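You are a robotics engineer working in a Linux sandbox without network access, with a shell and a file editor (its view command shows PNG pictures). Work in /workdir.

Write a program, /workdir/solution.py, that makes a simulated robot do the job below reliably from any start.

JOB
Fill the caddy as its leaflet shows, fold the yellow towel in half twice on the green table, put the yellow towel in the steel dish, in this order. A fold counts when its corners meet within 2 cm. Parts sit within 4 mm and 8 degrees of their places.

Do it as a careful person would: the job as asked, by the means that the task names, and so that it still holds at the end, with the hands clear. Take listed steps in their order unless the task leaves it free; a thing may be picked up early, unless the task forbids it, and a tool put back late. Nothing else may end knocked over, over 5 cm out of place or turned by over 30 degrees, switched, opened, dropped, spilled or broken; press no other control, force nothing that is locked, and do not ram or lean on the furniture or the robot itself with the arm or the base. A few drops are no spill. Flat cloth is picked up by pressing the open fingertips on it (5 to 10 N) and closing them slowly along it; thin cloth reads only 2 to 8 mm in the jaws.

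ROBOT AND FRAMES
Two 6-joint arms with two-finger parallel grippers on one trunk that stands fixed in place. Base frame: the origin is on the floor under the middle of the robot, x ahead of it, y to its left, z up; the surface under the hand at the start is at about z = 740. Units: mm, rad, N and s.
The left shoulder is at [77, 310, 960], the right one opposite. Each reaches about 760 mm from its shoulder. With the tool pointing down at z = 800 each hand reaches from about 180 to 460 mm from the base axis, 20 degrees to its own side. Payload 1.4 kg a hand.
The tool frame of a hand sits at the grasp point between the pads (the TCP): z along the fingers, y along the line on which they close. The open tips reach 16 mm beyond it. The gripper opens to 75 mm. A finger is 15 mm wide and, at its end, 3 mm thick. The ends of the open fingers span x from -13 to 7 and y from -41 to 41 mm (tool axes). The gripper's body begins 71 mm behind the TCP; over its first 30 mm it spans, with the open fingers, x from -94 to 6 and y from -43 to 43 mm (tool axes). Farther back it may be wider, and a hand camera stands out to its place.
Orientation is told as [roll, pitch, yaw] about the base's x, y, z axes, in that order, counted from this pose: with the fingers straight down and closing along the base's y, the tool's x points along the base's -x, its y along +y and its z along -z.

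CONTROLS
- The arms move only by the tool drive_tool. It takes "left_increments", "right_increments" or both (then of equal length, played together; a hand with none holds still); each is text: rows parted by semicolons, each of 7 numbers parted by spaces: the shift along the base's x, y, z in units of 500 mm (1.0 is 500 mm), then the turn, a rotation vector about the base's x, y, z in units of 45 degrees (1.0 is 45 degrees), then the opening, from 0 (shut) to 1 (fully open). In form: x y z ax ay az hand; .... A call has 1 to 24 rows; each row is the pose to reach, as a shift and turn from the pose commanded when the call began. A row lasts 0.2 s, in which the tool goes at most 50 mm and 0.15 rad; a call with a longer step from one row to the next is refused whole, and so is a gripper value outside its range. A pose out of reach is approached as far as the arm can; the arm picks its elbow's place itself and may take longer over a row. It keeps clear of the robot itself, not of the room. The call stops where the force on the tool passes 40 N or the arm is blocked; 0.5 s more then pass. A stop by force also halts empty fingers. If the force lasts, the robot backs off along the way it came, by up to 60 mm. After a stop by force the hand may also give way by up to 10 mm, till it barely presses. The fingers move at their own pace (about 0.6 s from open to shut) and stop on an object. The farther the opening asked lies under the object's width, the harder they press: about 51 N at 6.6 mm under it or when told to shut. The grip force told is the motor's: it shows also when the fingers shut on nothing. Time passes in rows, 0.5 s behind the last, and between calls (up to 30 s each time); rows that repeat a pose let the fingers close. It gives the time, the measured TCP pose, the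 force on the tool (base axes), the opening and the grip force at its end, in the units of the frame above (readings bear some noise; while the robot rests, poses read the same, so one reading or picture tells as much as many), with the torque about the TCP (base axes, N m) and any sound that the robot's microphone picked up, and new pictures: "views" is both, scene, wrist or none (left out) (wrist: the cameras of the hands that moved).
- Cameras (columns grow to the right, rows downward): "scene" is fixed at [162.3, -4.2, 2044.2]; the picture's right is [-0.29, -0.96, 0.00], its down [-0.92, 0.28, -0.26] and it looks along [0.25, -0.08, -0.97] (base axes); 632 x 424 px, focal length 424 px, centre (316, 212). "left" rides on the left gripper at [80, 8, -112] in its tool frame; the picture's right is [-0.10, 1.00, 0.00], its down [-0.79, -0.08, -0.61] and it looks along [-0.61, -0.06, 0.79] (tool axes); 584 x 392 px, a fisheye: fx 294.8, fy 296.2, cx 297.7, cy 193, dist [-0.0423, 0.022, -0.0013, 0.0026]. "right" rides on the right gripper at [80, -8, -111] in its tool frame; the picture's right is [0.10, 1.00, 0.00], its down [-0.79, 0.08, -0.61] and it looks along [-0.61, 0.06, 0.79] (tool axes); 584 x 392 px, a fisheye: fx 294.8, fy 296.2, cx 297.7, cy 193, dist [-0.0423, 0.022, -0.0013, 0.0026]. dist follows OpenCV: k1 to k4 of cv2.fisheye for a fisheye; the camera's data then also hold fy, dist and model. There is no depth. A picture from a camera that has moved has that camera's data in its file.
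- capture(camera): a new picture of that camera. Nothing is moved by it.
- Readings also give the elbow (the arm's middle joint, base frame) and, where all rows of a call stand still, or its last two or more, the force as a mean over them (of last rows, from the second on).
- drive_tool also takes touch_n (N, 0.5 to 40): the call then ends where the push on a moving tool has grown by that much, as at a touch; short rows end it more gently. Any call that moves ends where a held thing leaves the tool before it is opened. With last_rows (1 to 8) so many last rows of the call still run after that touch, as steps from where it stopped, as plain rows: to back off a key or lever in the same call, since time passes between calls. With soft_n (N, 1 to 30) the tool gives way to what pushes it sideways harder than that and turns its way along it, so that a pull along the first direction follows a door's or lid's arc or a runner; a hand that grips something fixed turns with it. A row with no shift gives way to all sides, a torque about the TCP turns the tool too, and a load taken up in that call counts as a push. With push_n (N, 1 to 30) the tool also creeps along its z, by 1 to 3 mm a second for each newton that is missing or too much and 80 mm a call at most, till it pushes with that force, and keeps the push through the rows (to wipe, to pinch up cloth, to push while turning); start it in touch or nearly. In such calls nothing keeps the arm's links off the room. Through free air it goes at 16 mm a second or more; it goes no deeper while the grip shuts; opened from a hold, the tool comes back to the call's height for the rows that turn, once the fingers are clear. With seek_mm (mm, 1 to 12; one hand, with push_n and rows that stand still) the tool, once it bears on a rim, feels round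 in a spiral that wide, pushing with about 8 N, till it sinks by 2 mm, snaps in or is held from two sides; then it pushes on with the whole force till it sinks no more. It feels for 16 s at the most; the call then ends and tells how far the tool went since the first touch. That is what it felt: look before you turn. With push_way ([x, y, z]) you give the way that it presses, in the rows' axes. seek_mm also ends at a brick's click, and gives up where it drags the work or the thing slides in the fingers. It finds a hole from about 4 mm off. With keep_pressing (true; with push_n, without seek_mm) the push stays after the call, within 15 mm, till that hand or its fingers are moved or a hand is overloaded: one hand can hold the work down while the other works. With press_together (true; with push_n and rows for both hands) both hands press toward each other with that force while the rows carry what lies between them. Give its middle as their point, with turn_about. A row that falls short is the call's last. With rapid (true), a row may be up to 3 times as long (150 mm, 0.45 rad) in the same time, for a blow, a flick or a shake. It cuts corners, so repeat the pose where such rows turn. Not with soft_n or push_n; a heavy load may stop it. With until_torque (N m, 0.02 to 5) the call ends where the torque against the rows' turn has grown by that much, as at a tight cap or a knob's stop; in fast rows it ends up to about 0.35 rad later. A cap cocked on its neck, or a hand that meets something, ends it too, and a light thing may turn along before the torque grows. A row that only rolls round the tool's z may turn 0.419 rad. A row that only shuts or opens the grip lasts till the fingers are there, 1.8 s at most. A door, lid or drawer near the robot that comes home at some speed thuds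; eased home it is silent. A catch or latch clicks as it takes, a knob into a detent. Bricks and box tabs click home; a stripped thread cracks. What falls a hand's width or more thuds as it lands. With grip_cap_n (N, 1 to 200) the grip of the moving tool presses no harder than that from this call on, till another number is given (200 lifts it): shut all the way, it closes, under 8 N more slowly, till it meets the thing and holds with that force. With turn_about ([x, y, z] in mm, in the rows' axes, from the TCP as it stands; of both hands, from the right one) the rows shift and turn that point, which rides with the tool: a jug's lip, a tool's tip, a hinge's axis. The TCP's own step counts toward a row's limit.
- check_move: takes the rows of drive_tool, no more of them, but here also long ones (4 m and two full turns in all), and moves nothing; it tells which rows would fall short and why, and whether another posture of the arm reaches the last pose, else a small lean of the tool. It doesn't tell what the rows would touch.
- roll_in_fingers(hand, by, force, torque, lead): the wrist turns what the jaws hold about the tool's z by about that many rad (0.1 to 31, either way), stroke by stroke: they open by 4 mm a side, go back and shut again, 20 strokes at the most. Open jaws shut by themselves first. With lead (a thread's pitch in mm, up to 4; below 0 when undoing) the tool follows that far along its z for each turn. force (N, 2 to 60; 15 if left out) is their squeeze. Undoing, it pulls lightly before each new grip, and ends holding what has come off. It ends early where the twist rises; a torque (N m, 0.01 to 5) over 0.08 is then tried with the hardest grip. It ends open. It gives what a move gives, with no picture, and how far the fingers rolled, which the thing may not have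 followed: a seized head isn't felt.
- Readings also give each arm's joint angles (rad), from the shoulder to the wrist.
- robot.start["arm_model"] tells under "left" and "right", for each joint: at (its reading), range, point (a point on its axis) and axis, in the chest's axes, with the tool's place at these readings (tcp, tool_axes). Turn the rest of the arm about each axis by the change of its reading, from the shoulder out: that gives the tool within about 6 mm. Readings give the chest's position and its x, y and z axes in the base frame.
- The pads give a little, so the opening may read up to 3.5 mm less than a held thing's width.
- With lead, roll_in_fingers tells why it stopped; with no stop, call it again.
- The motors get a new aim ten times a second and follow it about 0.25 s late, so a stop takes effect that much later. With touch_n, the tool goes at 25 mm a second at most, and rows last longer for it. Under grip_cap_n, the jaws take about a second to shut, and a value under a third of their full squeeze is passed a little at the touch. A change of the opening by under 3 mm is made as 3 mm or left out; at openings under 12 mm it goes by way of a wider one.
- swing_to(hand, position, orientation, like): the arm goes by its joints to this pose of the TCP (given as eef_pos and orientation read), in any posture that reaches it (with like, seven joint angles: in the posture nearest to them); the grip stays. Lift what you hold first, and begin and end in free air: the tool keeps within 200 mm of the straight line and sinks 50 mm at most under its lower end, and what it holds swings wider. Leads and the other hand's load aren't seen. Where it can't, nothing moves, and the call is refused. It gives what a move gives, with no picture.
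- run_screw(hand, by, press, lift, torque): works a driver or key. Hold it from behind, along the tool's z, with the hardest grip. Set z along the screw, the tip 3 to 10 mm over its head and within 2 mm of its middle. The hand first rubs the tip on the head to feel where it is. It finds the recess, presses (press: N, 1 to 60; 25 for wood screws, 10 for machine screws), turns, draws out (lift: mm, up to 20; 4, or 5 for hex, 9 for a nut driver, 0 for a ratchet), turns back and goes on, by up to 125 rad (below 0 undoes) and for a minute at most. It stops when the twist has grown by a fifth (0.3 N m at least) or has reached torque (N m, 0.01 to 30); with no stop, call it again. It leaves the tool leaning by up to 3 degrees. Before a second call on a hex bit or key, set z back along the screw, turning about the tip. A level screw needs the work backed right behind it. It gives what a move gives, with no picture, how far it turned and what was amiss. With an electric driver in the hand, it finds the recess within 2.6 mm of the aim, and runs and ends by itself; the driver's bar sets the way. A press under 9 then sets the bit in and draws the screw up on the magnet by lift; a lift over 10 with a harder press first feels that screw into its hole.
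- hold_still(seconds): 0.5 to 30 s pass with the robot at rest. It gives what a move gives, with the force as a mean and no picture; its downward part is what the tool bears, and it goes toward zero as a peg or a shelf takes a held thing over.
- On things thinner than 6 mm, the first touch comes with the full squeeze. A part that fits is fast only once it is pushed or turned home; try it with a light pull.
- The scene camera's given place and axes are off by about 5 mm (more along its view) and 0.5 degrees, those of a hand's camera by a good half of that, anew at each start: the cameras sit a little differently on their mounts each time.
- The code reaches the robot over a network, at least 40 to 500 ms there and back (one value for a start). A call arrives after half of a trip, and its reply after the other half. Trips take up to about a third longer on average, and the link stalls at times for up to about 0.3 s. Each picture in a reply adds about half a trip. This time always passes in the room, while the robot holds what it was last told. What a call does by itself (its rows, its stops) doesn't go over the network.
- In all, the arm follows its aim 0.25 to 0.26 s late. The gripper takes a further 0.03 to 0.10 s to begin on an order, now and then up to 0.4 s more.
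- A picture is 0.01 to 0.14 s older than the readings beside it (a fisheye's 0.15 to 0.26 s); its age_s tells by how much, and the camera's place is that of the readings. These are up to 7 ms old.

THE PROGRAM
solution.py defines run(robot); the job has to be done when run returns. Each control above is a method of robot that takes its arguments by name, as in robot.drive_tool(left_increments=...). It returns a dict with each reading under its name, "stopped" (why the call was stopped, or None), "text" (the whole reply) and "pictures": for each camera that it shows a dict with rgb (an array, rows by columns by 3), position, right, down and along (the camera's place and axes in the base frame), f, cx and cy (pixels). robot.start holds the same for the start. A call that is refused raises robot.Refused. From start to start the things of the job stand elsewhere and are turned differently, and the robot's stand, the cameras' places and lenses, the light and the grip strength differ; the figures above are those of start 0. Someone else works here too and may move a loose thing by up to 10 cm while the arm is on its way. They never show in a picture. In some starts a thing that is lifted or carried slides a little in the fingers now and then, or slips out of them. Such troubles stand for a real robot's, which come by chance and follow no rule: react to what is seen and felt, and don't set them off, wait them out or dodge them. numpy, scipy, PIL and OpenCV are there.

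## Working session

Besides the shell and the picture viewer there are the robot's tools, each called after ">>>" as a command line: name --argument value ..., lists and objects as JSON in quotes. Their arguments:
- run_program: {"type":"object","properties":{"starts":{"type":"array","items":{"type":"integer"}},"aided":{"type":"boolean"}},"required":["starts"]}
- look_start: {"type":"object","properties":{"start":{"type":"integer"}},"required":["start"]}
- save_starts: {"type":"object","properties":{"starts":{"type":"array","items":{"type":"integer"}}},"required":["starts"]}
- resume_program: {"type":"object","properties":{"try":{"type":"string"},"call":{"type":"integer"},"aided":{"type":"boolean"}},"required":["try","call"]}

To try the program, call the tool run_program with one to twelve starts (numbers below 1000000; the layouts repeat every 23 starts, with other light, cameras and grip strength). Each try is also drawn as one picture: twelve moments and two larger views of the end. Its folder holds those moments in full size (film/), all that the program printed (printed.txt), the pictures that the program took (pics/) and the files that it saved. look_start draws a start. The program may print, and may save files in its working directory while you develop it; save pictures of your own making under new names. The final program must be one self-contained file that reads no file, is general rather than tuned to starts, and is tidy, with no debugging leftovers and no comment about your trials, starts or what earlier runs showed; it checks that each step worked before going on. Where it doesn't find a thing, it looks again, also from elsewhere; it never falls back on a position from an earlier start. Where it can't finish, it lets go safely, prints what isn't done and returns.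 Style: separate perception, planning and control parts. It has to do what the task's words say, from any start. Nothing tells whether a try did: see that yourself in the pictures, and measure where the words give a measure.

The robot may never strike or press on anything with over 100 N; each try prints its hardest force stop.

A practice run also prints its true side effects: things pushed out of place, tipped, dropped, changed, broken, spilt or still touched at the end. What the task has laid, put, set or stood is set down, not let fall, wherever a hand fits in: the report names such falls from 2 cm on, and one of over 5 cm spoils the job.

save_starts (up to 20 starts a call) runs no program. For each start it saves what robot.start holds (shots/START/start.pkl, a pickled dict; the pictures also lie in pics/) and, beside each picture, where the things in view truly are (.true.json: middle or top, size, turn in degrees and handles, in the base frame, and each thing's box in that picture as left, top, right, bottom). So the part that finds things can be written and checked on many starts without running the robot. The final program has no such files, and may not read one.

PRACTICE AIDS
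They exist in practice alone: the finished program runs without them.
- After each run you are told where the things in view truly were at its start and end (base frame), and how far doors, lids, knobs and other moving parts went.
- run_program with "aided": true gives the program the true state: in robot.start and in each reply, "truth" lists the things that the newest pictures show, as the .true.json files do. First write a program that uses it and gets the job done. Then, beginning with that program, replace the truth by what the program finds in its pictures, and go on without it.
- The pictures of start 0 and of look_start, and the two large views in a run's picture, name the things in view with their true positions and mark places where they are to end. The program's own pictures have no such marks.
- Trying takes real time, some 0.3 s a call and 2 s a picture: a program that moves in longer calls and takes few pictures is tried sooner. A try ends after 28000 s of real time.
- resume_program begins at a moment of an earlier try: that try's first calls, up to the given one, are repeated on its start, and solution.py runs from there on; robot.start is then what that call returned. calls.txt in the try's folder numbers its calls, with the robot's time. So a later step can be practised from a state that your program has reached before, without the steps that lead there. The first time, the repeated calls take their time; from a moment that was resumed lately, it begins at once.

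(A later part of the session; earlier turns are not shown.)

```bash
cd /workdir; cat src/d_towel.py; cat src/x2.py
```

```text
from c_things import *  # build: drop

# ======================================================================================
# Perception: the towel
# ======================================================================================
CLOTH_Z = TABLE_Z + 3.0
TOWEL_WIDTH, TOWEL_LENGTH = 278.0, 385.0
ONCE_FOLDED, TWICE_FOLDED = np.array([200.0, 283.0]), np.array([202.0, 150.0])
LAYER = 6.0
FLAT_FLAW = 1.4


def fit_line(points):
    """A point on the best straight line through the points, its direction and their scatter about it."""
    middle = points.mean(axis=0)
    values, vectors = np.linalg.eigh((points - middle).T @ (points - middle) / len(points))
    direction = vectors[:, -1] * (np.sign(vectors[:, -1] @ (points[-1] - points[0])) or 1.0)
    return middle, direction, math.sqrt(max(values[-2], 0.0))


def crossing(first, second):
    """Where two level lines (point, direction) meet."""
    (p, u), (q, v) = first[:2], second[:2]
    return p + u * np.cross(q - p, v)[2] / (np.cross(u, v)[2] + 1e-9)


class Corner:
    """A corner of the outline; `ahead` leaves it anticlockwise along the outline and `behind` clockwise.

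    With `under`, it is the corner of the uppermost layer, which lies on so many others.
    """

    def __init__(self, point, ahead, behind, flaw=0.0, index=0, under=0):
        self.point, self.ahead, self.behind, self.flaw, self.index, self.under = point, ahead, behind, flaw, index, under
        self.inward = unit(ahead + behind)

    def placed(self, pose):
        return Corner(pose.to_world(self.point), pose.R @ self.ahead, pose.R @ self.behind, self.flaw, self.index, self.under)

    def uppermost(self, view, under):
        """The corner of the uppermost layer here, as the view shows it."""
        frame = Pose(self.point, rot_z(bearing(self.inward) - math.pi / 4))
        ends = layer_ends(view, frame, self.point[2] + LAYER * under, True)
        return Corner(self.point if ends is None else frame.to_world(ends), *frame.R.T[:2], under=under)


class Hem:
    """A short side of the towel that lies free between two corners, named as seen from outside the cloth.

    `flat` names the ends that lie flat; at the other one, if there is one, the cloth is bunched.
    """

    def __init__(self, left, right, flat=()):
        self.left, self.right, self.flat = left, right, list(flat)
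        self.span, self.along = np.linalg.norm(right.point - left.point), unit(right.point - left.point)
        self.flaw = left.flaw + right.flaw + max(TOWEL_WIDTH - 10.0 - self.span, 0.0) / 25.0


class TowelMap:
    """The towel's outline on the table, put together from views."""

    STEP = 2.0

    def __init__(self, middle, half=450.0, cell=2.0, z=CLOTH_Z):
        self.grid, self.z = Grid(np.asarray(middle)[:2] - half, np.asarray(middle)[:2] + half, cell), z
        self.points = self.grid.points(z)
        self.rgb = np.full(self.points.shape, np.nan, np.float32)
        self.quality = np.zeros(self.grid.shape)
        self.bare = np.zeros(self.grid.shape, bool)
        self.mask = self.bare.copy()
        self.outline = np.zeros((0, 3))
        self.eyes = []

    def add(self, view, hidden=None):
        rgb = view.colours(self.points)
        sight = view.camera.pose.p - self.points
        length = np.linalg.norm(sight, axis=-1)
        quality = np.where(np.isfinite(rgb[..., 0]), (sight[..., 2] / length) ** 3 * 300.0 / (length + 300.0), 0.0)
        if hidden is not None:
            quality[hidden(view.camera.pose.p, self.points)] = 0.0
        better = quality > self.quality
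        self.rgb[better], self.quality[better] = rgb[better], quality[better]
        self.bare |= ndimage.binary_erosion(is_table(rgb) & (quality > 0.1))
        self.eyes.append(view.camera.pose.p)
        self._trace()

    def _trace(self):
        mask = ndimage.binary_closing(is_towel(self.rgb) & ~self.bare, iterations=2)
        labels, count = ndimage.label(ndimage.binary_opening(mask))
        sizes = np.bincount(labels.ravel())[1:] * self.grid.cell ** 2
        if count == 0 or sizes.max() < 1500.0:
            self.mask, self.outline = np.zeros_like(mask), np.zeros((0, 3))
            return
        self.mask = ndimage.binary_fill_holes(ndimage.binary_dilation(labels == sizes.argmax() + 1) & mask)
        fine = cv2.resize(cv2.GaussianBlur(self.mask.astype(np.float32), (0, 0), 0.7), None, fx=2, fy=2)
        contours = cv2.findContours((fine > 0.42).astype(np.uint8), cv2.RETR_EXTERNAL, cv2.CHAIN_APPROX_NONE)[0]
        points = self.grid.place(max(contours, key=len)[:, 0, ::-1] / 2.0 - 0.25, self.z)
        points = ndimage.gaussian_filter1d(points, 1.0, axis=0, mode="wrap")
        points = points[::-1] if np.cross(points, np.roll(points, -1, axis=0))[:, 2].sum() < 0 else points
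        run = np.concatenate([[0.0], np.cumsum(np.linalg.norm(np.diff(points, axis=0), axis=1))])
        self.outline = np.stack([np.interp(np.arange(0.0, run[-1], self.STEP), run, axis) for axis in points.T], 1)

    @property
    def area(self):
        return self.mask.sum() * self.grid.cell ** 2

    @property
    def middle(self):
        return self.points[self.mask].mean(axis=0)

    def doubtful(self, least=0.2):
        """Points of the outline next to which the table has not been seen well."""
        near = ndimage.minimum_filter(self.quality, 7)
        return self.outline[self.grid.lookup(near, self.outline) < least]

    def stretch(self, index, first, last):
        """The outline from `first` to `last` mm onward from the point with this index."""
        steps = np.arange(round(first / self.STEP), round(last / self.STEP), 1 if last > first else -1)
        return self.outline[(index + steps) % len(self.outline)]

    def corners(self):
        """The outline's convex corners, those most like a flat, free corner of the cloth first."""
        if len(self.outline) < 60:
            return []
        ahead, behind = (np.roll(self.outline, k, axis=0) - self.outline for k in (-10, 10))
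        angles = np.arctan2(np.cross(ahead, behind)[:, 2], np.sum(ahead * behind, axis=1)) % (2 * math.pi)
        peaks = (angles == ndimage.minimum_filter1d(angles, 17, mode="wrap")) & (angles < 2.5)
        shade = np.nan_to_num(self.rgb[..., 0])
        seen = ndimage.minimum_filter(self.quality, 5) > 0.05
        corners = []
        for index in np.flatnonzero(peaks):
            lines = [fit_line(self.stretch(index, sign * 6.0, sign * 46.0)) for sign in (1.0, -1.0)]
            point, angle = crossing(*lines), math.acos(np.clip(lines[0][1] @ lines[1][1], -1.0, 1.0))
            blunt = np.linalg.norm(self.stretch(index, -10.0, 10.0) - point, axis=1).min()
            point = point if blunt < 8.0 else self.outline[index]
            patch = point + np.array([a * lines[0][1] + b * lines[1][1]
                                      for a in range(7, 46, 4) for b in range(7, 46, 4) if a + b < 62])
            tones = self.grid.lookup(shade, patch)
            flaw = ((angle - math.pi / 2) / 0.3) ** 2 + (max(blunt - 2.0, 0.0) / 3.0) ** 2
            flaw += (lines[0][2] ** 2 + lines[1][2] ** 2) / 1.2 ** 2 + (tones.std() / (tones.mean() + 1) / 0.1) ** 2
            if self.grid.lookup(seen, self.stretch(index, -20.0, 20.0)).min() > 0.5:
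                corners.append(Corner(point, lines[0][1], lines[1][1], math.sqrt(flaw), index))
        return sorted(corners, key=lambda corner: corner.flaw)

    def tips(self):
        """The corners by how likely they are the cloth's own: in a heap, those stand out farthest."""
        return sorted(self.corners(), key=lambda corner: corner.flaw - min(np.linalg.norm(corner.point - self.middle), 165.0) / 10.0)

    def corner_near(self, point, reach=30.0):
        near = [corner for corner in self.corners() if np.linalg.norm((corner.point - point)[:2]) < reach]
        return near[0] if near else None

    def edge_near(self, frame, reach=30.0):
        """The frame, shifted along its x onto the outline; or None."""
        seen = self.outline[self.grid.lookup(ndimage.minimum_filter(self.quality, 5), self.outline) > 0.05]
        x, y, _ = frame.to_local(seen).T
        near = x[(np.abs(y) < 15.0) & (np.abs(x) < reach)]
        return frame.shifted(np.median(near) * frame.R[:, 0]) if len(near) > 4 else None

    def hem_end(self, held, hem):
        """The corner whose hem, "ahead" or "behind", runs straight to a hand that holds its other end; or None."""
        for corner in self.corners():
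            toward = at_height(held - corner.point, 0.0)
            if corner.flaw < 3.5 and 185.0 < np.linalg.norm(toward) < TOWEL_WIDTH + 8.0 and getattr(corner, hem) @ unit(toward) > 0.85:
                return corner
        return None

    def straight_run(self, corner, sign):
        """How far the outline runs on from the corner, ahead (1) or behind (-1), without a bend."""
        points = self.stretch(corner.index, 0.0, sign * 420.0)
        chords = line_of_sight(points[0], points[10:])[0]
        turned = np.sum(chords[:-12] * line_of_sight(points[10:-12], points[22:])[0], axis=1) < 0.87
        return self.STEP * (14 + np.argmax([*turned, True]))

    def hems(self, left_at=None):
        """The stretches of the outline that are short sides of the towel, the flattest first.

        `left_at` tells where a corner has just been left, which may be too bunched to show as one.
        """
        hems, shade = [], np.nan_to_num(self.rgb[..., 0])
        for left, right in itertools.permutations([corner for corner in self.corners() if corner.flaw < 5.0], 2):
            hem, run = Hem(left, right), self.STEP * ((right.index - left.index) % len(self.outline))
            if not -55.0 < hem.span - TOWEL_WIDTH < 12.0 or run > 1.1 * hem.span:
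                continue
            edge, inward = self.stretch(left.index, 16.0, run - 16.0), np.cross(UP, hem.along)
            border = self.grid.lookup(shade, edge[:, None] + np.outer((8.0, 14.0, 20.0, 26.0), inward))
            for end, strip, along in (("left", border[:-35], left.ahead), ("right", border[35:], -right.behind)):
                if getattr(hem, end).flaw < FLAT_FLAW and along @ hem.along > 0.92 and strip.std() < 0.08 * strip.mean():
                    hem.flat.append(end)
            if hem.flat and np.abs((edge - left.point) @ inward).max() < 20.0:
                hems.append(hem)
        for end, along in (("left", "ahead"), ("right", "behind")) if left_at is not None and not hems else ():
            corner = self.hem_end(left_at, along)
            if corner is not None and corner.flaw < FLAT_FLAW:
                bunch = Corner(corner.point + (TOWEL_WIDTH - 20.0) * unit(left_at - corner.point), UP, UP, 4.0)
                hems.append(Hem(corner, bunch, [end]) if end == "left" else Hem(bunch, corner, [end]))
        return sorted(hems, key=lambda hem: (-len(hem.flat), hem.flaw))

    def rectangle(self, yaw=0.0):
        """The rectangle that fits the outline's sides, with its x axis near this yaw."""
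        turn = math.radians(cv2.minAreaRect(self.outline[:, :2].astype(np.float32))[2])
        frame = Pose(self.middle, rot_z(yaw + wrap(4 * (turn - yaw)) / 4))
        for _ in range(2):
            local = frame.to_local(self.outline)[:, :2]
            scaled = (local - (local.max(axis=0) + local.min(axis=0)) / 2) / np.ptp(local, axis=0)
            sides = [(sign * scaled[:, axis] > 0.25) & (np.abs(scaled[:, 1 - axis]) < 0.4)
                     for axis in (0, 1) for sign in (-1, 1)]
            slopes = [np.polyfit(local[side, 1 - k // 2], local[side, k // 2], 1)[0] for k, side in enumerate(sides)]
            low, high = np.reshape([np.median(local[side, k // 2]) for k, side in enumerate(sides)], (2, 2)).T
            frame = frame @ Pose((*(low + high) / 2, 0.0), rot_z(np.mean(slopes * np.array([-1, -1, 1, 1]))))
        return Rectangle(frame, high - low, np.abs(np.max(np.abs(frame.to_local(self.outline)[:, :2]) - (high - low) / 2, axis=1)))


class Rectangle:
    """The folded towel's frame and size, and how far its outline strays from that."""

    def __init__(self, frame, size, strays=0.0):
        self.frame, self.size, self.stray = frame, size, float(np.quantile(strays, 0.95))

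    def corner_frame(self, x, y):
        """The frame at a corner (x and y are 1 or -1) whose axes run inward along the sides."""
        return self.frame @ Pose((x * self.size[0] / 2, y * self.size[1] / 2, 0.0), np.diag([-x, -y, 1.0]))

    def corner(self, x, y, under=0):
        frame = self.corner_frame(x, y)
        return Corner(frame.p, *frame.R.T[:2][::int(x * y)], under=under)

    def corners(self):
        return [self.corner(x, y) for x, y in ((-1, 1), (-1, -1), (1, -1), (1, 1))]

    def fits(self, size, slack=0.0):
        """Whether the outline is that of a towel folded to this size."""
        return self.stray < 14.0 + slack and np.abs(self.size - size).max() < 16.0 + slack


def layer_ends(view, corner, z, uppermost, near=15.0, start=65.0):
    """Where the uppermost layer, or else the cloth as a whole, ends at this corner frame; None if that is not seen.

    Lines are followed outward from within the cloth: a layer's edge shows as a sudden fall in brightness.
    """
    run, depths = np.arange(start, -30.0, -0.5), np.array([near, near, 0.0])
    for axis, spread in ((0, 30.0), (1, 30.0), (0, 14.0), (1, 14.0)):
        lines = depths[1 - axis] + np.linspace(4.0, 4.0 + spread, 12)
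        rgb = view.colours(at_height(corner.p, z) + lines[:, None, None] * corner.R[:, 1 - axis]
                           + run[:, None] * corner.R[:, axis])
        shade = ndimage.gaussian_filter(np.log(rgb[..., 0] + rgb[..., 1] + 10.0), 0.7)
        ends = (rgb[..., 0] < 1.35 * rgb[..., 2])[:, 3:-2] | uppermost & (shade[:, :-5] - shade[:, 5:] > 0.13)
        if ends.any(axis=1).mean() < 0.7:
            return None
        depths[axis] = np.median(run[ends.argmax(axis=1)][ends.any(axis=1)]) - (2.0 if uppermost else 1.0)
    return depths


class Heap(Thing):
    """The towel as something to keep clear of: a mound over its outline."""

    def __init__(self, towel):
        self.grid, self.middle = towel.grid, towel.middle
        self.gaps = towel.grid.cell * (ndimage.distance_transform_edt(~towel.mask)
                                       - ndimage.distance_transform_edt(towel.mask))

    def distance(self, points):
        gaps, heights = self.grid.lookup(self.gaps, points, 200.0), np.asarray(points)[..., 2] - TABLE_Z
        return np.maximum(np.maximum(gaps + 8.0, heights - 55.0), 0.7 * (gaps + heights))

    def hides(self, eye, points):
        rays = line_of_sight(eye, points)[0]
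        return np.any([self.distance(points - back * rays) < -3.0 for back in (10.0, 25.0, 40.0)], axis=0)
"""dev-only: towel experiments"""
from j_job import *
import j_job
from x1 import ticket,save,resume,tow
import dev,pickle,os,traceback
def top(op,M,tag):
    c=np.array(op.rig.robot.truth['yellow towel']['own_corners']); n=op.rig.robot.n
    im=np.nan_to_num(M.rgb).clip(0,255).astype(np.uint8)[::-1,::-1,::-1].copy(); px=lambda q:(int(M.grid.shape[1]-1-M.grid.cells(q)[1]),int(M.grid.shape[0]-1-M.grid.cells(q)[0]))
    for i,q in enumerate(c): cv2.circle(im,px(q),1,(0,0,255),-1); cv2.putText(im,str(i),(px(q)[0]+(-12,4,4,-12)[i],px(q)[1]+(12,-3,12,-3)[i]),0,.35,(0,0,255),1)
    for q in M.corners()[:5] if tag!='rect' else (): cv2.putText(im,'%.1f'%q.flaw,(px(q.point-30*q.inward)[0]-10,px(q.point-30*q.inward)[1]+4),0,.4,(255,255,255),1)
    o=px(M.middle) if M.area else (130,130); o=np.clip(o,130,M.grid.shape[0]-130); cv2.imwrite(f'top_{n:03d}_{tag}.png',im[o[1]-130:o[1]+130,o[0]-130:o[0]+130]); pickle.dump((M.grid,M.rgb,M.quality,M.bare,c),open(f'map_{n:03d}.pkl','wb'))
def stack(c,yaw=0.):
    """corner offsets in a frame of this yaw, lowest first"""
    c=np.array(c); i=lambda v:str(np.round(v).astype(int).tolist()).replace(' ',''); R=rot_z(-yaw)
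    if distance.pdist(c[:,:2]).max()<120:
        k=np.argsort(c[:,2]); c=c[k]; return 'four '+''.join(map(str,k))+i(c[0])+' '+' '.join(i(R@(q-c[0])) for q in c[1:])+' max %.0f'%distance.pdist(c[:,:2]).max()
    out=[]
    for pair in sorted(((0,1),(2,3)),key=lambda p:-(R@c[p[0]])[1]):
        a,b=sorted(c[list(pair)],key=lambda q:q[2]); out.append(i(a)+i(R@(b-a)))
    return 'pairs '+' '.join(out)
class Dev(TowelWork):
    yaw=0.; film=False; eyes=('right',)
    def corners(s): return s.rig.robot.truth['yellow towel']['own_corners']
    def st(s): return stack(s.corners(),s.yaw)
    def log(s,tag,shoot=True):
        if shoot:
            for k in s.eyes: s.rig.picture(k)
        t=s.rig.robot.truth['yellow towel']
        note(tag,s.st(),'' if t['call']==s.rig.robot.n else 'OLD','tips',*[s.rig.hand(k).to_world(19*UP).round() for k in s.holds])
    def log_map(s,M,tag,*more):
        top(s.operator,M,tag); note(tag,s.st() if tag=='rect' else np.array(s.corners()).astype(int)[:,:2].tolist(),*more)
    def lift(s,site): s.yaw=bearing(site.R[:,0]); super().lift(site)
    def advance(s):
        save(s.operator,'r%03d'%s.rig.robot.n,s); print('round',s.rig.robot.n,s.folds,s.st() if s.folds else '')
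        return super().advance()
    def fold_again(s,page):
        super().fold_again(page); note('==',s.st())
        for k,(x,y,z,yaw,cant) in enumerate(((35,-10,85,0.,.35),(60,30,110,0.,0.))):
            P=s.planner.hand_at('right',page.base.to_world((x,y,z)),s.yaw+yaw,cant=cant)
            if P: s.rig.move('right',P,opening=75.); s.log('extra%d'%k)
def wedge(op):
    pose=op.scene.things['leaflet'].pose; slope=unit((LEAFLET_HEIGHT,0.,LEAFLET_HALF[0]))
    op.scene.things['leaflet']=Block(pose,[slope,slope*(-1,1,1),(0,1,0),(0,-1,0),UP],[LEAFLET_HALF[0]*slope[0]]*2+[LEAFLET_HALF[1]]*2+[LEAFLET_HEIGHT])
def guard(T,f):
    try: f()
    except Trouble as e: print('TROUBLE',e,T.rig.robot.n,T.st()); note('TROUBLE',e)
def main(robot):
    j_job.TowelWork=Dev; robot=dev.Recorder(robot); j_job.run(robot)
    print(robot.n,stack(robot.truth['yellow towel']['own_corners']))
```

```bash
cd /workdir; cat src/f_rig.py src/g_moves.py; cat w/vw.py w/sub.py
```

```text
from e_cloth import *  # build: drop

# ======================================================================================
# Control: the arms, moved in true poses
# ======================================================================================
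MOST_ROWS = 24
JOINT_STIFFNESS = 1000.0 * np.array([80.0, 80.0, 80.0, 10.0, 10.0, 10.0])


class Trouble(Exception):
    """A step did not go as planned; whoever asked for it may look again and retry."""


class Arm:
    """One arm's latest readings and the pose that it was last told to take."""

    def __init__(self, side, start):
        self.side = side
        self.kinematics = Kinematics(start["arm_model"][side], np.array(start["chest position"], float))
        self.take(start)
        self.aim, self.opening = self.read, FULL_OPENING
        self.aim_is_exact = True
        self.nominal_mount = self.read.inverse() @ Camera(start["pictures"][side]).pose

    def take(self, reply):
        def reading(name):
            return np.array(reply[f"{self.side}_{name}"], float)

        turn = Rotation.from_euler("xyz", reading("orientation")).as_matrix()
        self.read = Pose(reading("eef_pos"), turn @ FINGERS_DOWN)
        self.q = reading("joint angles")[list(Kinematics.MOVING)]
        self.force = reading("mean force" if f"{self.side}_mean force" in reply else "wrist_force")
        self.width = float(reading("grip_width"))

    def give(self, pose, force, point):
        """How far the command must lie beyond `pose` for the hand to exert `force` at `point`."""
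        q = self.kinematics.inverse(pose)[0]
        tool, points, axes = self.kinematics.chain(q)
        torques = np.cross(axes, point - points) @ force
        return tool.twist_to(self.kinematics.forward(q + torques / JOINT_STIFFNESS))


class Rig:
    """Drives the robot: turns true poses into rows, follows the commands and takes pictures."""

    def __init__(self, robot):
        self.robot = robot
        self.arms = {side: Arm(side, robot.start) for side in SIDES}
        self.kinematics = {side: arm.kinematics for side, arm in self.arms.items()}
        self.calibration = Calibration(self.kinematics)
        self.reply, self.at_rest = robot.start, True
        for side, arm in self.arms.items():
            view = View(side, robot.start["pictures"][side], arm.read, arm.q, arm.width)
            self.calibration.mounts[side] = measure_mount([view], arm.nominal_mount)

    def hand(self, side):
        """Where the hand truly is."""
        return self.calibration.true_tool(side, self.arms[side].read, self.arms[side].q)

    def drive(self, paths, openings=None, **options):
        """Play commanded poses (and openings in mm) row by row; tells whether all rows ran."""
        openings = openings or {}
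        count = max(len(rows) for rows in (*paths.values(), *openings.values()))
        for first in range(0, count, MOST_ROWS):
            arguments, ends = {}, {}
            for side in {*paths, *openings}:
                arm = self.arms[side]
                path, widths = paths.get(side, [arm.aim]), openings.get(side, [arm.opening])
                rows = []
                for k in range(first, min(count, first + MOST_ROWS)):
                    pose, width = path[min(k, len(path) - 1)], widths[min(k, len(widths) - 1)]
                    twist = arm.aim.twist_to(pose)
                    numbers = [*twist[:3] / 500, *twist[3:] / (math.pi / 4), np.clip(width / FULL_OPENING, 0, 1)]
                    rows.append(" ".join(f"{number:.5f}" for number in numbers))
                arguments[f"{side}_increments"] = "; ".join(rows)
                ends[arm] = pose, width
            try:
                self.take(self.robot.drive_tool(views="none", **arguments, **options))
            except self.robot.Refused as refusal:
                raise Trouble(f"a move was refused ({refusal})") from refusal
            done = self.reply["stopped"] is None and "out of reach" not in self.reply["text"]
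            for arm, (pose, width) in ends.items():
                arm.aim, arm.opening, arm.aim_is_exact = pose if done else arm.read, width, done and arm.aim_is_exact
            if not done:
                note('cut', self.reply['stopped'], [line[:160] for line in self.reply['text'].split('\n') if 'out of reach' in line][:1])
                return False
        return True

    def renew_aim(self, side):
        """In free air, give the arm its aim anew if a call that ended early has left that in doubt."""
        arm = self.arms[side]
        if arm.aim_is_exact:
            return
        angles = Rotation.from_matrix(arm.aim.R @ FINGERS_DOWN.T).as_euler("xyz")
        note('renew', side, arm.aim.twist_to(arm.read) * [1, 1, 1, 57, 57, 57])
        try:
            self.take(self.robot.swing_to(hand=side, position=arm.aim.p.tolist(), orientation=angles.tolist(),
                                          like=[float(angle) for angle in self.reply[f"{side}_joint angles"]]))
        except self.robot.Refused:
            note('refused')
            return
        note('renewed', side, arm.aim.twist_to(arm.read) * [1, 1, 1, 57, 57, 57], self.reply['stopped'])
        arm.aim_is_exact = self.reply["stopped"] is None

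    def take(self, reply):
        self.reply, self.at_rest = reply, False
        for arm in self.arms.values():
            arm.take(reply)

    def follow(self, ways, step=45.0, turn=0.13, rest=1, openings=None, **options):
        """Move the hands through true poses on straight lines; all hands pass their n-th pose together."""
        paths = {side: [] for side in ways}
        for k in range(max(len(way) for way in ways.values())):
            legs = {}
            for side, way in ways.items():
                start = paths[side][-1] if paths[side] else self.arms[side].aim
                legs[side] = (start, self.calibration.reading_for(side, way[min(k, len(way) - 1)]))
            count = max(len(straight(start, end, step, turn)) for start, end in legs.values())
            for side, (start, end) in legs.items():
                paths[side] += [start.toward(end, (n + 1) / count) for n in range(count)]
        return self.drive({side: path + path[-1:] * rest for side, path in paths.items()}, openings, **options)

    def move(self, side, *way, opening=None, **options):
        return self.follow({side: way}, openings=None if opening is None else {side: [opening]}, **options)

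    def play(self, side, poses, openings=None):
        """Move the hand through true poses, one a row."""
        path = [self.calibration.reading_for(side, pose) for pose in poses]
        return self.drive({side: straight(self.arms[side].aim, path[0]) + path[1:]}, openings and {side: openings})

    def nudge(self, twists, step=20.0, rest=1, **options):
        """Shift the commands by these twists, whatever they were."""
        paths = {side: straight(self.arms[side].aim, self.arms[side].aim.nudged(twist), step, 0.1)
                 for side, twist in twists.items()}
        return self.drive({side: path + path[-1:] * rest for side, path in paths.items()}, **options)

    def settle(self, goals, tolerance=0.6, rounds=3):
        """Correct the commands until the hands rest at these true poses."""
        for _ in range(rounds):
            misses = {side: self.hand(side).twist_to(goal) for side, goal in goals.items()}
            misses = {side: miss for side, miss in misses.items()
                      if max(np.linalg.norm(miss[:3]), 60 * np.linalg.norm(miss[3:])) > tolerance}
            if not misses or not self.nudge(misses):
                break

    def grip(self, openings, rows=4, **options):
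        """Bring the fingers to these openings (mm) evenly over so many rows."""
        ramps = {side: list(np.linspace(self.arms[side].opening, width, rows + 1)[1:])
                 for side, width in openings.items()}
        return self.drive({}, ramps, **options)

    def picture(self, side):
        """A new view from the resting hand, placed by the arm's model."""
        if not self.at_rest:
            self.take(self.robot.hold_still(seconds=0.5))
            self.at_rest = True
        arm = self.arms[side]
        picture = self.robot.capture(camera=side)["pictures"][side]
        read = Camera(picture).pose @ arm.nominal_mount.inverse()
        view = View(side, picture, read, arm.kinematics.inverse(read)[0], arm.width)
        view.mask_hand(self.calibration.mounts[side])
        self.calibration.place(view)
        return view
from f_rig import *  # build: drop

# Hand poses (x, y, z, yaw, tilt) from which the cameras together see all of the table that the arms reach.
STATIONS = {"left": [(280, 230, 960, -0.15, -0.05), (400, 130, 1000, -0.35, 0.15), (450, 170, 1010, -0.15, 0.45),
                     (460, 400, 1010, 0.1, 0.35), (330, 450, 970, 0.3, 0.05)],
            "right": [(280, -570, 970, -0.6, 0.05), (400, -520, 1010, -0.3, 0.3), (460, -300, 1010, 0.0, 0.45),
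                      (410, -130, 1000, 0.2, 0.2), (260, -110, 960, 0.6, 0.0)]}
STATION_SHIFTS = ((0.0, 0.0, 0.0), (-25.0, 45.0, 25.0), (-10.0, -45.0, -15.0))


class Load:
    """A part in a hand, at `grip` in the tool frame."""

    def __init__(self, name, grip):
        self.name, self.shape, self.grip = name, SHAPES[name], grip

    def balls(self):
        balls = self.shape.balls()
        return np.column_stack([self.grip.to_world(balls[:, :3]), balls[:, 3]])

    def solid(self, hand):
        return Solid(self.shape, hand @ self.grip)


class Operator:
    """Planned moves and looks, shared by the steps of the job."""

    def __init__(self, robot):
        self.rig = Rig(robot)
        self.calibration = self.rig.calibration
        self.scene = Scene(self.calibration)
        self.space = Space(self.scene)
        self.loads = {side: None for side in SIDES}
        self.surveys = 0

    def note_arms(self):
        for side in SIDES:
            self.space.note_arm(side, self.rig.hand(side), self.rig.arms[side].opening)

    def go(self, side, goal, opening=None, ignore=(), lift=0.0, again=True):
        """Take the hand to a true pose through free air, after lifting it straight up by `lift`."""
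        self.note_arms()
        width, load = max(self.rig.arms[side].width, opening or 0.0), self.loads[side]
        start = self.rig.hand(side).shifted(lift * UP)
        way = self.space.route(side, start, goal, width, load and load.balls(), ignore)
        if way is None:
            raise Trouble(f"the {side} hand has no free way")
        first = straight(self.rig.hand(side), start, 20.0) + [start] if lift else []
        if not self.rig.move(side, *first, *way, opening=opening, step=49.5, turn=0.148):
            if again and self.rig.reply["stopped"] is None:
                return self.go(side, goal, opening, ignore, again=False)
            raise Trouble(f"the {side} hand was stopped on its way")
        if goal.p[2] > TABLE_Z + 150.0:
            self.rig.renew_aim(side)
        self.rig.settle({side: goal}, 9.0, 1)
        if np.linalg.norm(self.rig.hand(side).p - goal.p) > 15.0:
            raise Trouble(f"the {side} hand has not arrived")

    def rise(self, side, height):
        """Lift the hand by up to this much, as straight as its reach allows."""
        hand = self.rig.hand(side)
        for rise in np.arange(height, 0.0, -10.0):
            goal = self.space.lifted(side, hand, hand.p[2] + rise)
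            if goal is not None and np.linalg.norm((goal.p - hand.p)[:2]) < 0.4 * rise:
                self.rig.move(side, goal, step=20.0)
                return

    def rest_pose(self, side):
        sign = 1.0 if side == "left" else -1.0
        return Pose((260.0, sign * 520.0, 960.0), hand_axes(sign * 0.8, 0.1))

    def park(self, side):
        if np.linalg.norm(self.rig.hand(side).p - self.rest_pose(side).p) > 30.0:
            self.go(side, self.rest_pose(side))

    def look(self, side, expect_caddy=False):
        """A view from the hand, placed exactly; the scene learns from it."""
        view = self.rig.picture(side)
        held = [load.solid(self.rig.hand(hand)) for hand, load in self.loads.items() if load]
        view.shows_caddy = self.scene.align(view, held)
        if view.shows_caddy is False and expect_caddy:
            view.shows_caddy = self.scene.find_caddy([view], held)
        self.scene.check_parts(view, held)
        return view

    def view(self, side, points, heights, avoid=(), expect_caddy=False):
        """Move the open hand to where its camera shows the points, and look."""
        self.note_arms()
        pose = self.space.viewpoint(side, np.atleast_2d(points), heights, self.rig.hand(side), avoid)
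        if pose is None:
            raise Trouble(f"the {side} hand has no place to look from")
        self.go(side, pose, None if self.loads[side] else FULL_OPENING)
        return self.look(side, expect_caddy)

    def survey(self):
        """Look over the whole table with both hands, from other places each time, and find everything anew."""
        views, shift = [], STATION_SHIFTS[self.surveys % len(STATION_SHIFTS)]
        self.surveys += 1
        for side in SIDES if self.scene.things else ():
            self.park(side)
        for stations in zip(*STATIONS.values()):
            goals = {side: Pose(np.add(station[:3], shift), hand_axes(*station[3:]))
                     for side, station in zip(STATIONS, stations)}
            ways = {side: self.space.sweep(side, self.rig.hand(side), goal) for side, goal in goals.items()}
            self.rig.follow(ways, 49.5, 0.148, rest=2, openings={side: [FULL_OPENING] for side in SIDES})
            views += [self.rig.picture(side) for side in SIDES]
        self.scene.take_in(views, [load.name for load in self.loads.values() if load])
"""views of a logged run, placed by a pickled calibration"""
import sys,pickle; sys.path.insert(0,'/workdir/src')
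from x2 import *
def views(run,op,calls):
    L=dev.load(f'/workdir/runs/{run}/log.pkl',False); off=0 if L[1][0]==1 else 0
    for n,name,kw,r in L:
        if n in calls and name=='capture':
            side=kw['camera']; arm=op.rig.arms[side]; pic=dict(r['pictures'][side]); pic['rgb']=cv2.imdecode(pic['rgb'],1)
            read=Camera(pic).pose@arm.nominal_mount.inverse(); v=View(side,pic,read,arm.kinematics.inverse(read)[0],float(r[f'{side}_grip_width']) if f'{side}_grip_width' in r else 5.)
            v.mask_hand(op.calibration.mounts[side]); op.calibration.place(v); op.scene.align(v)
            t=[t for t in r.get('truth',[]) if t['name']=='yellow towel']; yield n,v,(np.array(t[0]['own_corners']) if t else None)
def sub(p,*pairs):
    p='/workdir/src/'+p; s=open(p).read()
    for a,b in zip(pairs[::2],pairs[1::2]):
        assert s.count(a)==1,(p,a,s.count(a)); s=s.replace(a,b)
    open(p,'w').write(s)
```

```bash
cd /workdir; cat src/e_space.py; cat src/x1.py src/dev.py; cat w/fake.py
```

```text
from d_scene import *  # build: drop

# ======================================================================================
# Planning: free space, routes and viewpoints
# ======================================================================================
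FULL_OPENING = 75.0
TIP_REACH = 19.0
ROW_STEP, ROW_TURN = 45.0, 0.13


def other(side):
    return SIDES[1 - SIDES.index(side)]


def straight(start, end, step=ROW_STEP, turn=ROW_TURN):
    """Poses along a straight line, at most `step` mm and `turn` rad apart."""
    twist = start.twist_to(end)
    count = max(1, math.ceil(max(np.linalg.norm(twist[:3]) / step, np.linalg.norm(twist[3:]) / turn) - 1e-6))
    return [start.nudged(twist * (k + 1) / count) for k in range(count)]


@functools.lru_cache(maxsize=None)
def hand_balls(side, opening):
    """The hand as balls (x, y, z, radius) in its tool frame."""
    balls = []
    for sign in (1.0, -1.0):
        for z in (TIP_REACH - 2, 8.0, 0.0, -8.0, -16.0, -24.0, -32.0, -42.0, -54.0):
            thick, far = finger_thickness(z), finger_far_edge(z)
            for share in np.linspace(0.0, 1.0, 2 + int((6.0 - far) / 12)):
                x = 5.0 + share * (far - 4.0)
                balls.append((x, sign * (opening / 2 + 1.0 + thick * (1.0 - 0.6 * share) - 2.0), z, 2.0))
                balls.append((x, sign * (opening / 2 + 2.0), z, 2.0))
    balls += [(x, y, -72.0, 13.0) for x in np.linspace(-88, -5, 6) for y in np.linspace(-38, 38, 6)]
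    balls += [(-44.0, 0.0, z, 33.0) for z in (-105.0, -135.0, -165.0)]
    across = 8.0 if side == "left" else -8.0
    balls += [(x, across, -122.0, 7.0) for x in np.linspace(-5, 65, 6)] + [(88.0, across, -121.0, 22.0)]
    return np.array(balls)


def tip_pose(point, axes):
    """The hand with these axes whose fingertips reach down to `point`."""
    tips = axes @ np.array([0.0, 0.0, TIP_REACH])
    lowest = tips[2] - 6.5 * abs(axes[2, 0])
    return Pose(np.asarray(point, float) - (tips[0], tips[1], lowest), axes)


class Space:
    """What the arms must keep clear of, and ways for them that do."""

    def __init__(self, scene):
        self.scene, self.calibration = scene, scene.calibration
        self.kinematics = {side: errors.kinematics for side, errors in self.calibration.errors.items()}
        post = Shape((0, 0), (68, 0, "black"), (68, 300, "black"), (0, 300, "black"))
        self.body = [PLATE, Block.box(Pose((-60.0, 0.0, 1300.0), np.eye(3)), (60.0, 60.0, 600.0))]
        self.body += [Solid.standing(post, self.kinematics[side].base) for side in SIDES]
        self.arms = {}

    def reaches(self, side, pose, least=0.04):
        kinematics = self.kinematics[side]
        margin = kinematics.margin(pose)
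        if margin < least - 0.1 or margin > least + 0.25:
            return margin > least
        return kinematics.margin(self.calibration.reading_for(side, pose)) > least

    def balls(self, side, pose, opening, load=None):
        """The hand, what it holds (balls in the tool frame), the wrist and the forearm as balls."""
        hand = hand_balls(side, round(opening))
        hand = hand if load is None else np.vstack([hand, load])
        kinematics = self.kinematics[side]
        joints = kinematics.chain(kinematics.inverse(pose)[0])[1]
        links = [joints[3] + share * (joints[2] - joints[3]) for share in np.linspace(0.0, 0.8, 5)]
        links += [joints[4], (joints[3] + joints[4]) / 2]
        return np.vstack([np.column_stack([pose.to_world(hand[:, :3]), hand[:, 3]]),
                          np.column_stack([links, np.full(len(links), 38.0)])])

    def note_arm(self, side, pose, opening):
        self.arms[side] = self.balls(side, pose, opening)

    @staticmethod
    def gap(first, second):
        """The least distance between two arms' balls, less the berth that the robot itself gives their links."""
        radii = [balls[:, 3] + 14.0 * (balls[:, 3] > 30.0) for balls in (first, second)]
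        return float(np.min(distance.cdist(first[:, :3], second[:, :3]) - radii[0][:, None] - radii[1]))

    def clearance(self, side, pose, opening, load=None, ignore=()):
        """The least distance from the arm to the things, the robot's body and (unless ignored) the other arm."""
        balls = self.balls(side, pose, opening, load)
        gaps = [min(thing.gap(balls) for thing in self.body)]
        if gaps[0] < 35.0:
            as_read = self.balls(side, self.calibration.reading_for(side, pose), opening)
            gaps.append(min(thing.gap(as_read) for thing in self.body) - 6.0)
        gaps += [thing.gap(balls) for name, thing in self.scene.things.items() if name not in ignore]
        bulky = balls[balls[:, 3] > 5.0]
        gaps.append(np.min(bulky[:, 2] - bulky[:, 3]) - TABLE_Z)
        if other(side) in self.arms and "arm" not in ignore:
            gaps.append(self.gap(balls, self.arms[other(side)]) - 10.0)
        return float(min(gaps))

    def lifted(self, side, pose, z):
        """The pose at another height, drawn back toward the shoulder as far as reach demands."""
        back = -heading(self.kinematics[side].azimuth(pose.p))
        for retreat in np.arange(0.0, 200.0, 12.0):
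            trial = Pose(at_height(pose.p + retreat * back, z), pose.R)
            if self.reaches(side, trial, 0.07):
                return trial
        return None

    def sweep(self, side, start, end):
        """Poses on the way that the joints take from one pose to another, with the height kept even."""
        kinematics = self.kinematics[side]
        first, last = kinematics.inverse(start)[0], kinematics.inverse(end)[0]
        count = max(len(straight(start, end)), math.ceil(np.abs(last - first)[0] * 550 / ROW_STEP),
                    math.ceil(np.abs(last - first)[3:].max() / ROW_TURN * 0.8))
        poses = []
        for share in np.arange(1, count) / count:
            pose = kinematics.forward(first + share * (last - first))
            level = Pose(at_height(pose.p, start.p[2] + share * (end.p[2] - start.p[2])), pose.R)
            poses.append(level if kinematics.margin(level) > 0.16 else pose)
        return poses + [end]

    def route(self, side, start, goal, opening, load=None, ignore=(), margin=18.0):
        """True poses that lead from start to goal, as low as the things between them allow; None if none do."""
        ends = [self.clearance(side, pose, opening, load, ignore) for pose in (start, goal)]
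        best = (-np.inf, None)
        low, high = sorted((start.p[2], goal.p[2]))
        for z in [None] + [z for z in np.arange(low + 30.0, max(high, 1000.0) + 31.0, 35.0)]:
            first, last = (pose if z is None or pose.p[2] >= z else self.lifted(side, pose, z)
                           for pose in (start, goal))
            if first is None or last is None:
                continue
            way = (straight(start, first) if first is not start else []) + self.sweep(side, first, last)
            way += straight(last, goal) if last is not goal else []
            slack = np.inf
            for before, after in zip([start] + way, way):
                for pose in (before.toward(after, 0.5), after):
                    need = min(margin, *(end - 1.0 + 0.15 * np.linalg.norm((pose.p - place.p)[:2])
                                         for end, place in zip(ends, (start, goal))))
                    slack = min(slack, self.clearance(side, pose, opening, load, ignore) - need)
                if slack < best[0]:
                    break
            if slack > best[0] and all(self.reaches(side, pose, 0.0) for pose in way):
                best = (slack, way)
            if best[0] >= 0.0:
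                break
        return best[1] if best[0] > -0.5 * margin else None

    def viewpoint(self, side, points, heights, near=None, avoid=(), turns=(0.0, 0.5, -0.5, 1.1, -1.1, 1.6, -1.6)):
        """The hand pose whose camera shows most of the points, seen steeply; None if there is none."""
        mount, kinematics = self.calibration.mounts[side], self.kinematics[side]
        middle = points.mean(axis=0)
        azimuth = kinematics.azimuth(middle)
        trials = []
        for turn, tilt, height, aim in itertools.product(turns, (-0.15, 0.0, 0.2, 0.4, 0.6, 0.8), heights,
                                                         (0.15, 0.3, 0.45)):
            axes = rot_z(azimuth) @ rot((0.0, -tilt, 0.0)) @ rot_z(turn) @ FINGERS_DOWN
            sight = axes @ np.array([-math.sin(aim), 0.0, math.cos(aim)])
            eye = middle + sight * height / sight[2]
            pose = Pose(eye - axes @ mount.p, axes)
            if sight[2] > -0.4 or kinematics.margin(pose) < 0.05 or np.linalg.norm((pose.p - kinematics.base)[:2]) < 200.0:
                continue
            local = (points - eye) @ axes
            ahead, across = np.arctan2(-local[:, 0], local[:, 2]), np.arctan2(local[:, 1], local[:, 2])
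            shown = (ahead > 0.05) & (ahead < 0.52) & (np.abs(across) < 0.8)
            steep = (eye - points)[:, 2] / np.linalg.norm(eye - points, axis=1)
            score = np.mean(shown * steep) - 0.02 * abs(turn) - 0.05 * abs(aim - 0.3)
            score -= 0.0 if near is None else 1e-4 * np.linalg.norm(pose.p - near.p)
            score -= sum(0.5 for seen in avoid if np.linalg.norm(seen - eye) < 70.0)
            trials.append((score, pose))
        for score, pose in sorted(trials, key=lambda trial: -trial[0]):
            if self.reaches(side, pose, 0.12) and self.clearance(side, pose, FULL_OPENING) > 25.0:
                return pose
        return None
"""dev-only: aided experiment helpers (2)"""
from h_caddy import *
import dev, pickle, time, os, types
np.set_printoptions(precision=1,suppress=True,linewidth=170)
def ticket(path='/workdir/w/ticket'):
    k=0
    while True:
        try: os.close(os.open(f'{path}_{k}',os.O_CREAT|os.O_EXCL)); return k
        except FileExistsError: k+=1
def fresh(robot,run,call):
    """an Operator for a resumed try without a pickled state"""
    L=dev.load(f'/workdir/runs/{run}/log.pkl'); robot=dev.Recorder(robot); robot.n=call
    op=Operator(types.SimpleNamespace(start=L[0][3])); rig=op.rig; rig.robot=robot
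    for n,name,kw,r in L[1:call+1]:
        if name!='drive_tool': continue
        rig.take(r)
        for s in SIDES:
            if f'{s}_increments' in kw:
                row=np.array(kw[f'{s}_increments'].split(';')[-1].split(),float); a=rig.arms[s]
                a.aim=a.read if (r['stopped'] or 'out of reach' in r['text']) else a.aim.nudged(np.r_[row[:3]*500,row[3:6]*math.pi/4]); a.opening=row[6]*75
    for l in L[:call+1]:
        for t in l[3].get('truth',[]) or []: robot.truth[t['name']]=dict(t,call=l[0])
    return op
def save(op,tag,*more):
    r=op.rig.robot; op.rig.robot=None; pickle.dump((op,r.n,r.truth,*more),open(f'state_{tag}.pkl','wb')); op.rig.robot=r; note('saved',tag)
def resume(robot,path):
    op,n,truth,*more=pickle.load(open(path,'rb')); r=op.rig.robot=dev.Recorder(robot); r.truth.update({**truth,**r.truth}); r.n=n; return (op,*more)
def tow(op,tag=''):
    r=op.rig.robot; t=r.truth['yellow towel']; c=np.array(t['own_corners'])
    note(tag,'corners',c.astype(int).tolist(),'open',t['lies_open'],'top',t['top_z'],'' if t['call']==r.n else 'OLD',{k:v for k,v in t.items() if k not in('name','centre','corners','top_z','own_corners','lies_open','box','call')} or ''); return c
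def reach(op,side,p,yaw=None,tilt=0.0,rise=0,lean=False):
    az=op.space.kinematics[side].azimuth(p); yaw=az if yaw is None else yaw
    for t in np.arange(tilt,1.3,0.05):
        R=rot(-t*heading(az+math.pi/2))@hand_axes(yaw) if lean else hand_axes(yaw,t*np.sign(math.cos(yaw-az)))
        P=tip_pose(p,R)
        if op.space.reaches(side,P) and op.space.reaches(side,P.shifted((0,0,rise))): return P
def pinch(op,poses,opening=40,force=6,rows=6,lift=25,shot=()):
    rig=op.rig
    for k,P in poses.items(): op.go(k,P.shifted((0,0,45)),opening,ignore=('towel',))
    rig.follow({k:[P.shifted((0,0,8))] for k,P in poses.items()},step=25); rig.settle({k:P.shifted((0,0,8)) for k,P in poses.items()},1.0,2)
    up={k:rig.arms[k].aim for k in poses}; f0={k:rig.arms[k].force for k in poses}
    rig.nudge({k:np.array([0,0,-8,0,0,0])+rig.arms[k].give(P,-force*UP,P.to_world((0,0,16))) for k,P in poses.items()},step=10,rest=2)
    for k,P in poses.items(): note(k,'press dev',P.twist_to(rig.hand(k))[:3],'f',rig.arms[k].force-f0[k],'tilt',round(math.degrees(math.acos(min(1,-P.R[2,2])))))
    for k in shot: rig.picture(k)
    if not rig.grip({k:0 for k in poses},rows): note('cut',rig.reply['stopped'][:70]); rig.grip({k:0 for k in poses},2)
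    rig.drive({k:straight(rig.arms[k].aim,up[k].shifted((0,0,lift-8)),12,.1)+[up[k].shifted((0,0,lift-8))] for k in poses})
    for k in poses: note(k,'width',rig.arms[k].width)
    for k in shot: rig.picture(k)
    return {k:rig.arms[k].width>1.0 for k in poses}
def release(op,sides,opening=40,lift=60):
    op.rig.grip({k:opening for k in sides},3); op.rig.follow({k:[op.space.lifted(k,op.rig.hand(k),op.rig.hand(k).p[2]+lift)] for k in sides},step=25)
"""Development-only helpers (recording)."""
import pickle, cv2, numpy as np, time
class Recorder:
    def __init__(self, robot):
        self._r = robot; self.Refused = robot.Refused; self.start = robot.start; self.n = 0
        self.f = open('log.pkl', 'wb'); self._save('start', {}, robot.start); self.last = robot.start; self.truth = {}
        self._truth(robot.start); REC[0] = self
    def _truth(self, r):
        t = r.get('truth')
        if t:
            for th in (t['things'] if isinstance(t, dict) else t):
                self.truth[th['name']] = dict(th, call=self.n)
    def _save(self, name, kw, r):
        r = dict(r); r['pictures'] = {c: dict(p, rgb=cv2.imencode('.png', p['rgb'])[1]) for c, p in r.get('pictures', {}).items()}
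        pickle.dump((self.n, name, kw, r), self.f); self.f.flush()
    def __getattr__(self, name):
        fn = getattr(self._r, name)
        def call(**kw):
            self.n += 1
            r = fn(**kw); self._save(name, kw, r); self._truth(r); self.last = r
            return r
        return call
def load(path, decode=True):
    out = []
    with open(path, 'rb') as f:
        while True:
            try: n, name, kw, r = pickle.load(f)
            except (EOFError, pickle.UnpicklingError): break
            if decode:
                for p in r['pictures'].values(): p['rgb'] = cv2.imdecode(p['rgb'], 1)
            out.append((n, name, kw, r))
    return out
REC=[None]
def note(*a):
    np.set_printoptions(precision=1,suppress=True,linewidth=170)
    with open('dbg.txt','a') as f: print(REC[0].n if REC[0] else '',*[round(float(x),2) if isinstance(x,(float,np.floating)) else x for x in a],file=f)
"""offline smoke test of sites"""
import sys,os,glob,time; sys.path.insert(0,'/workdir/w'); sys.path.insert(0,'/workdir/src'); os.chdir('/tmp/rp')
from x2 import *
np.set_printoptions(precision=0,suppress=True,linewidth=200); seen=set()
R0=Rectangle(Pose((0,0,0),np.eye(3)),np.array([200.,278.]))
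for r in sorted(glob.glob('/workdir/runs/0[12][289]*/state_caddy.pkl'),reverse=True):
    n=int(r.split('start')[1].split('/')[0])
    if n%23 in seen: continue
    seen.add(n%23); op=pickle.load(open(r,'rb'))[0]; wedge(op); C=ClothPlanner(op.space); y=C.caddy_berth(); cal=op.calibration
    if y>cal.caddy.p[1]: cal.state[cal.CADDY][1]=y; op.scene.follow_caddy()
    pin={s:hem_pinch(s,R0.corner(-1,OUTWARD[s])) for s in SIDES}
    t=time.time(); S=[C.fold_site(pin),C.flat_site(pin)]; more=[]
    if S[0]:
        P=Page(C,Rectangle(S[0].shifted(100*S[0].R[:,0]),ONCE_FOLDED)); d=C.stowing(P.result()); more=[d.pinch.sense,d.pinch.toe,[round(tilt_of(p),2) for p in d.way]]
    print(n,n%23,'caddy',cal.caddy.p[:2],'dish',op.scene.things['dish'].pose.p[:2],*[s and (*s.p[:2].astype(int).tolist(),round(bearing(s.R[:,0]),2)) for s in S],*more,'%.0fs'%(time.time()-t),flush=True)
```

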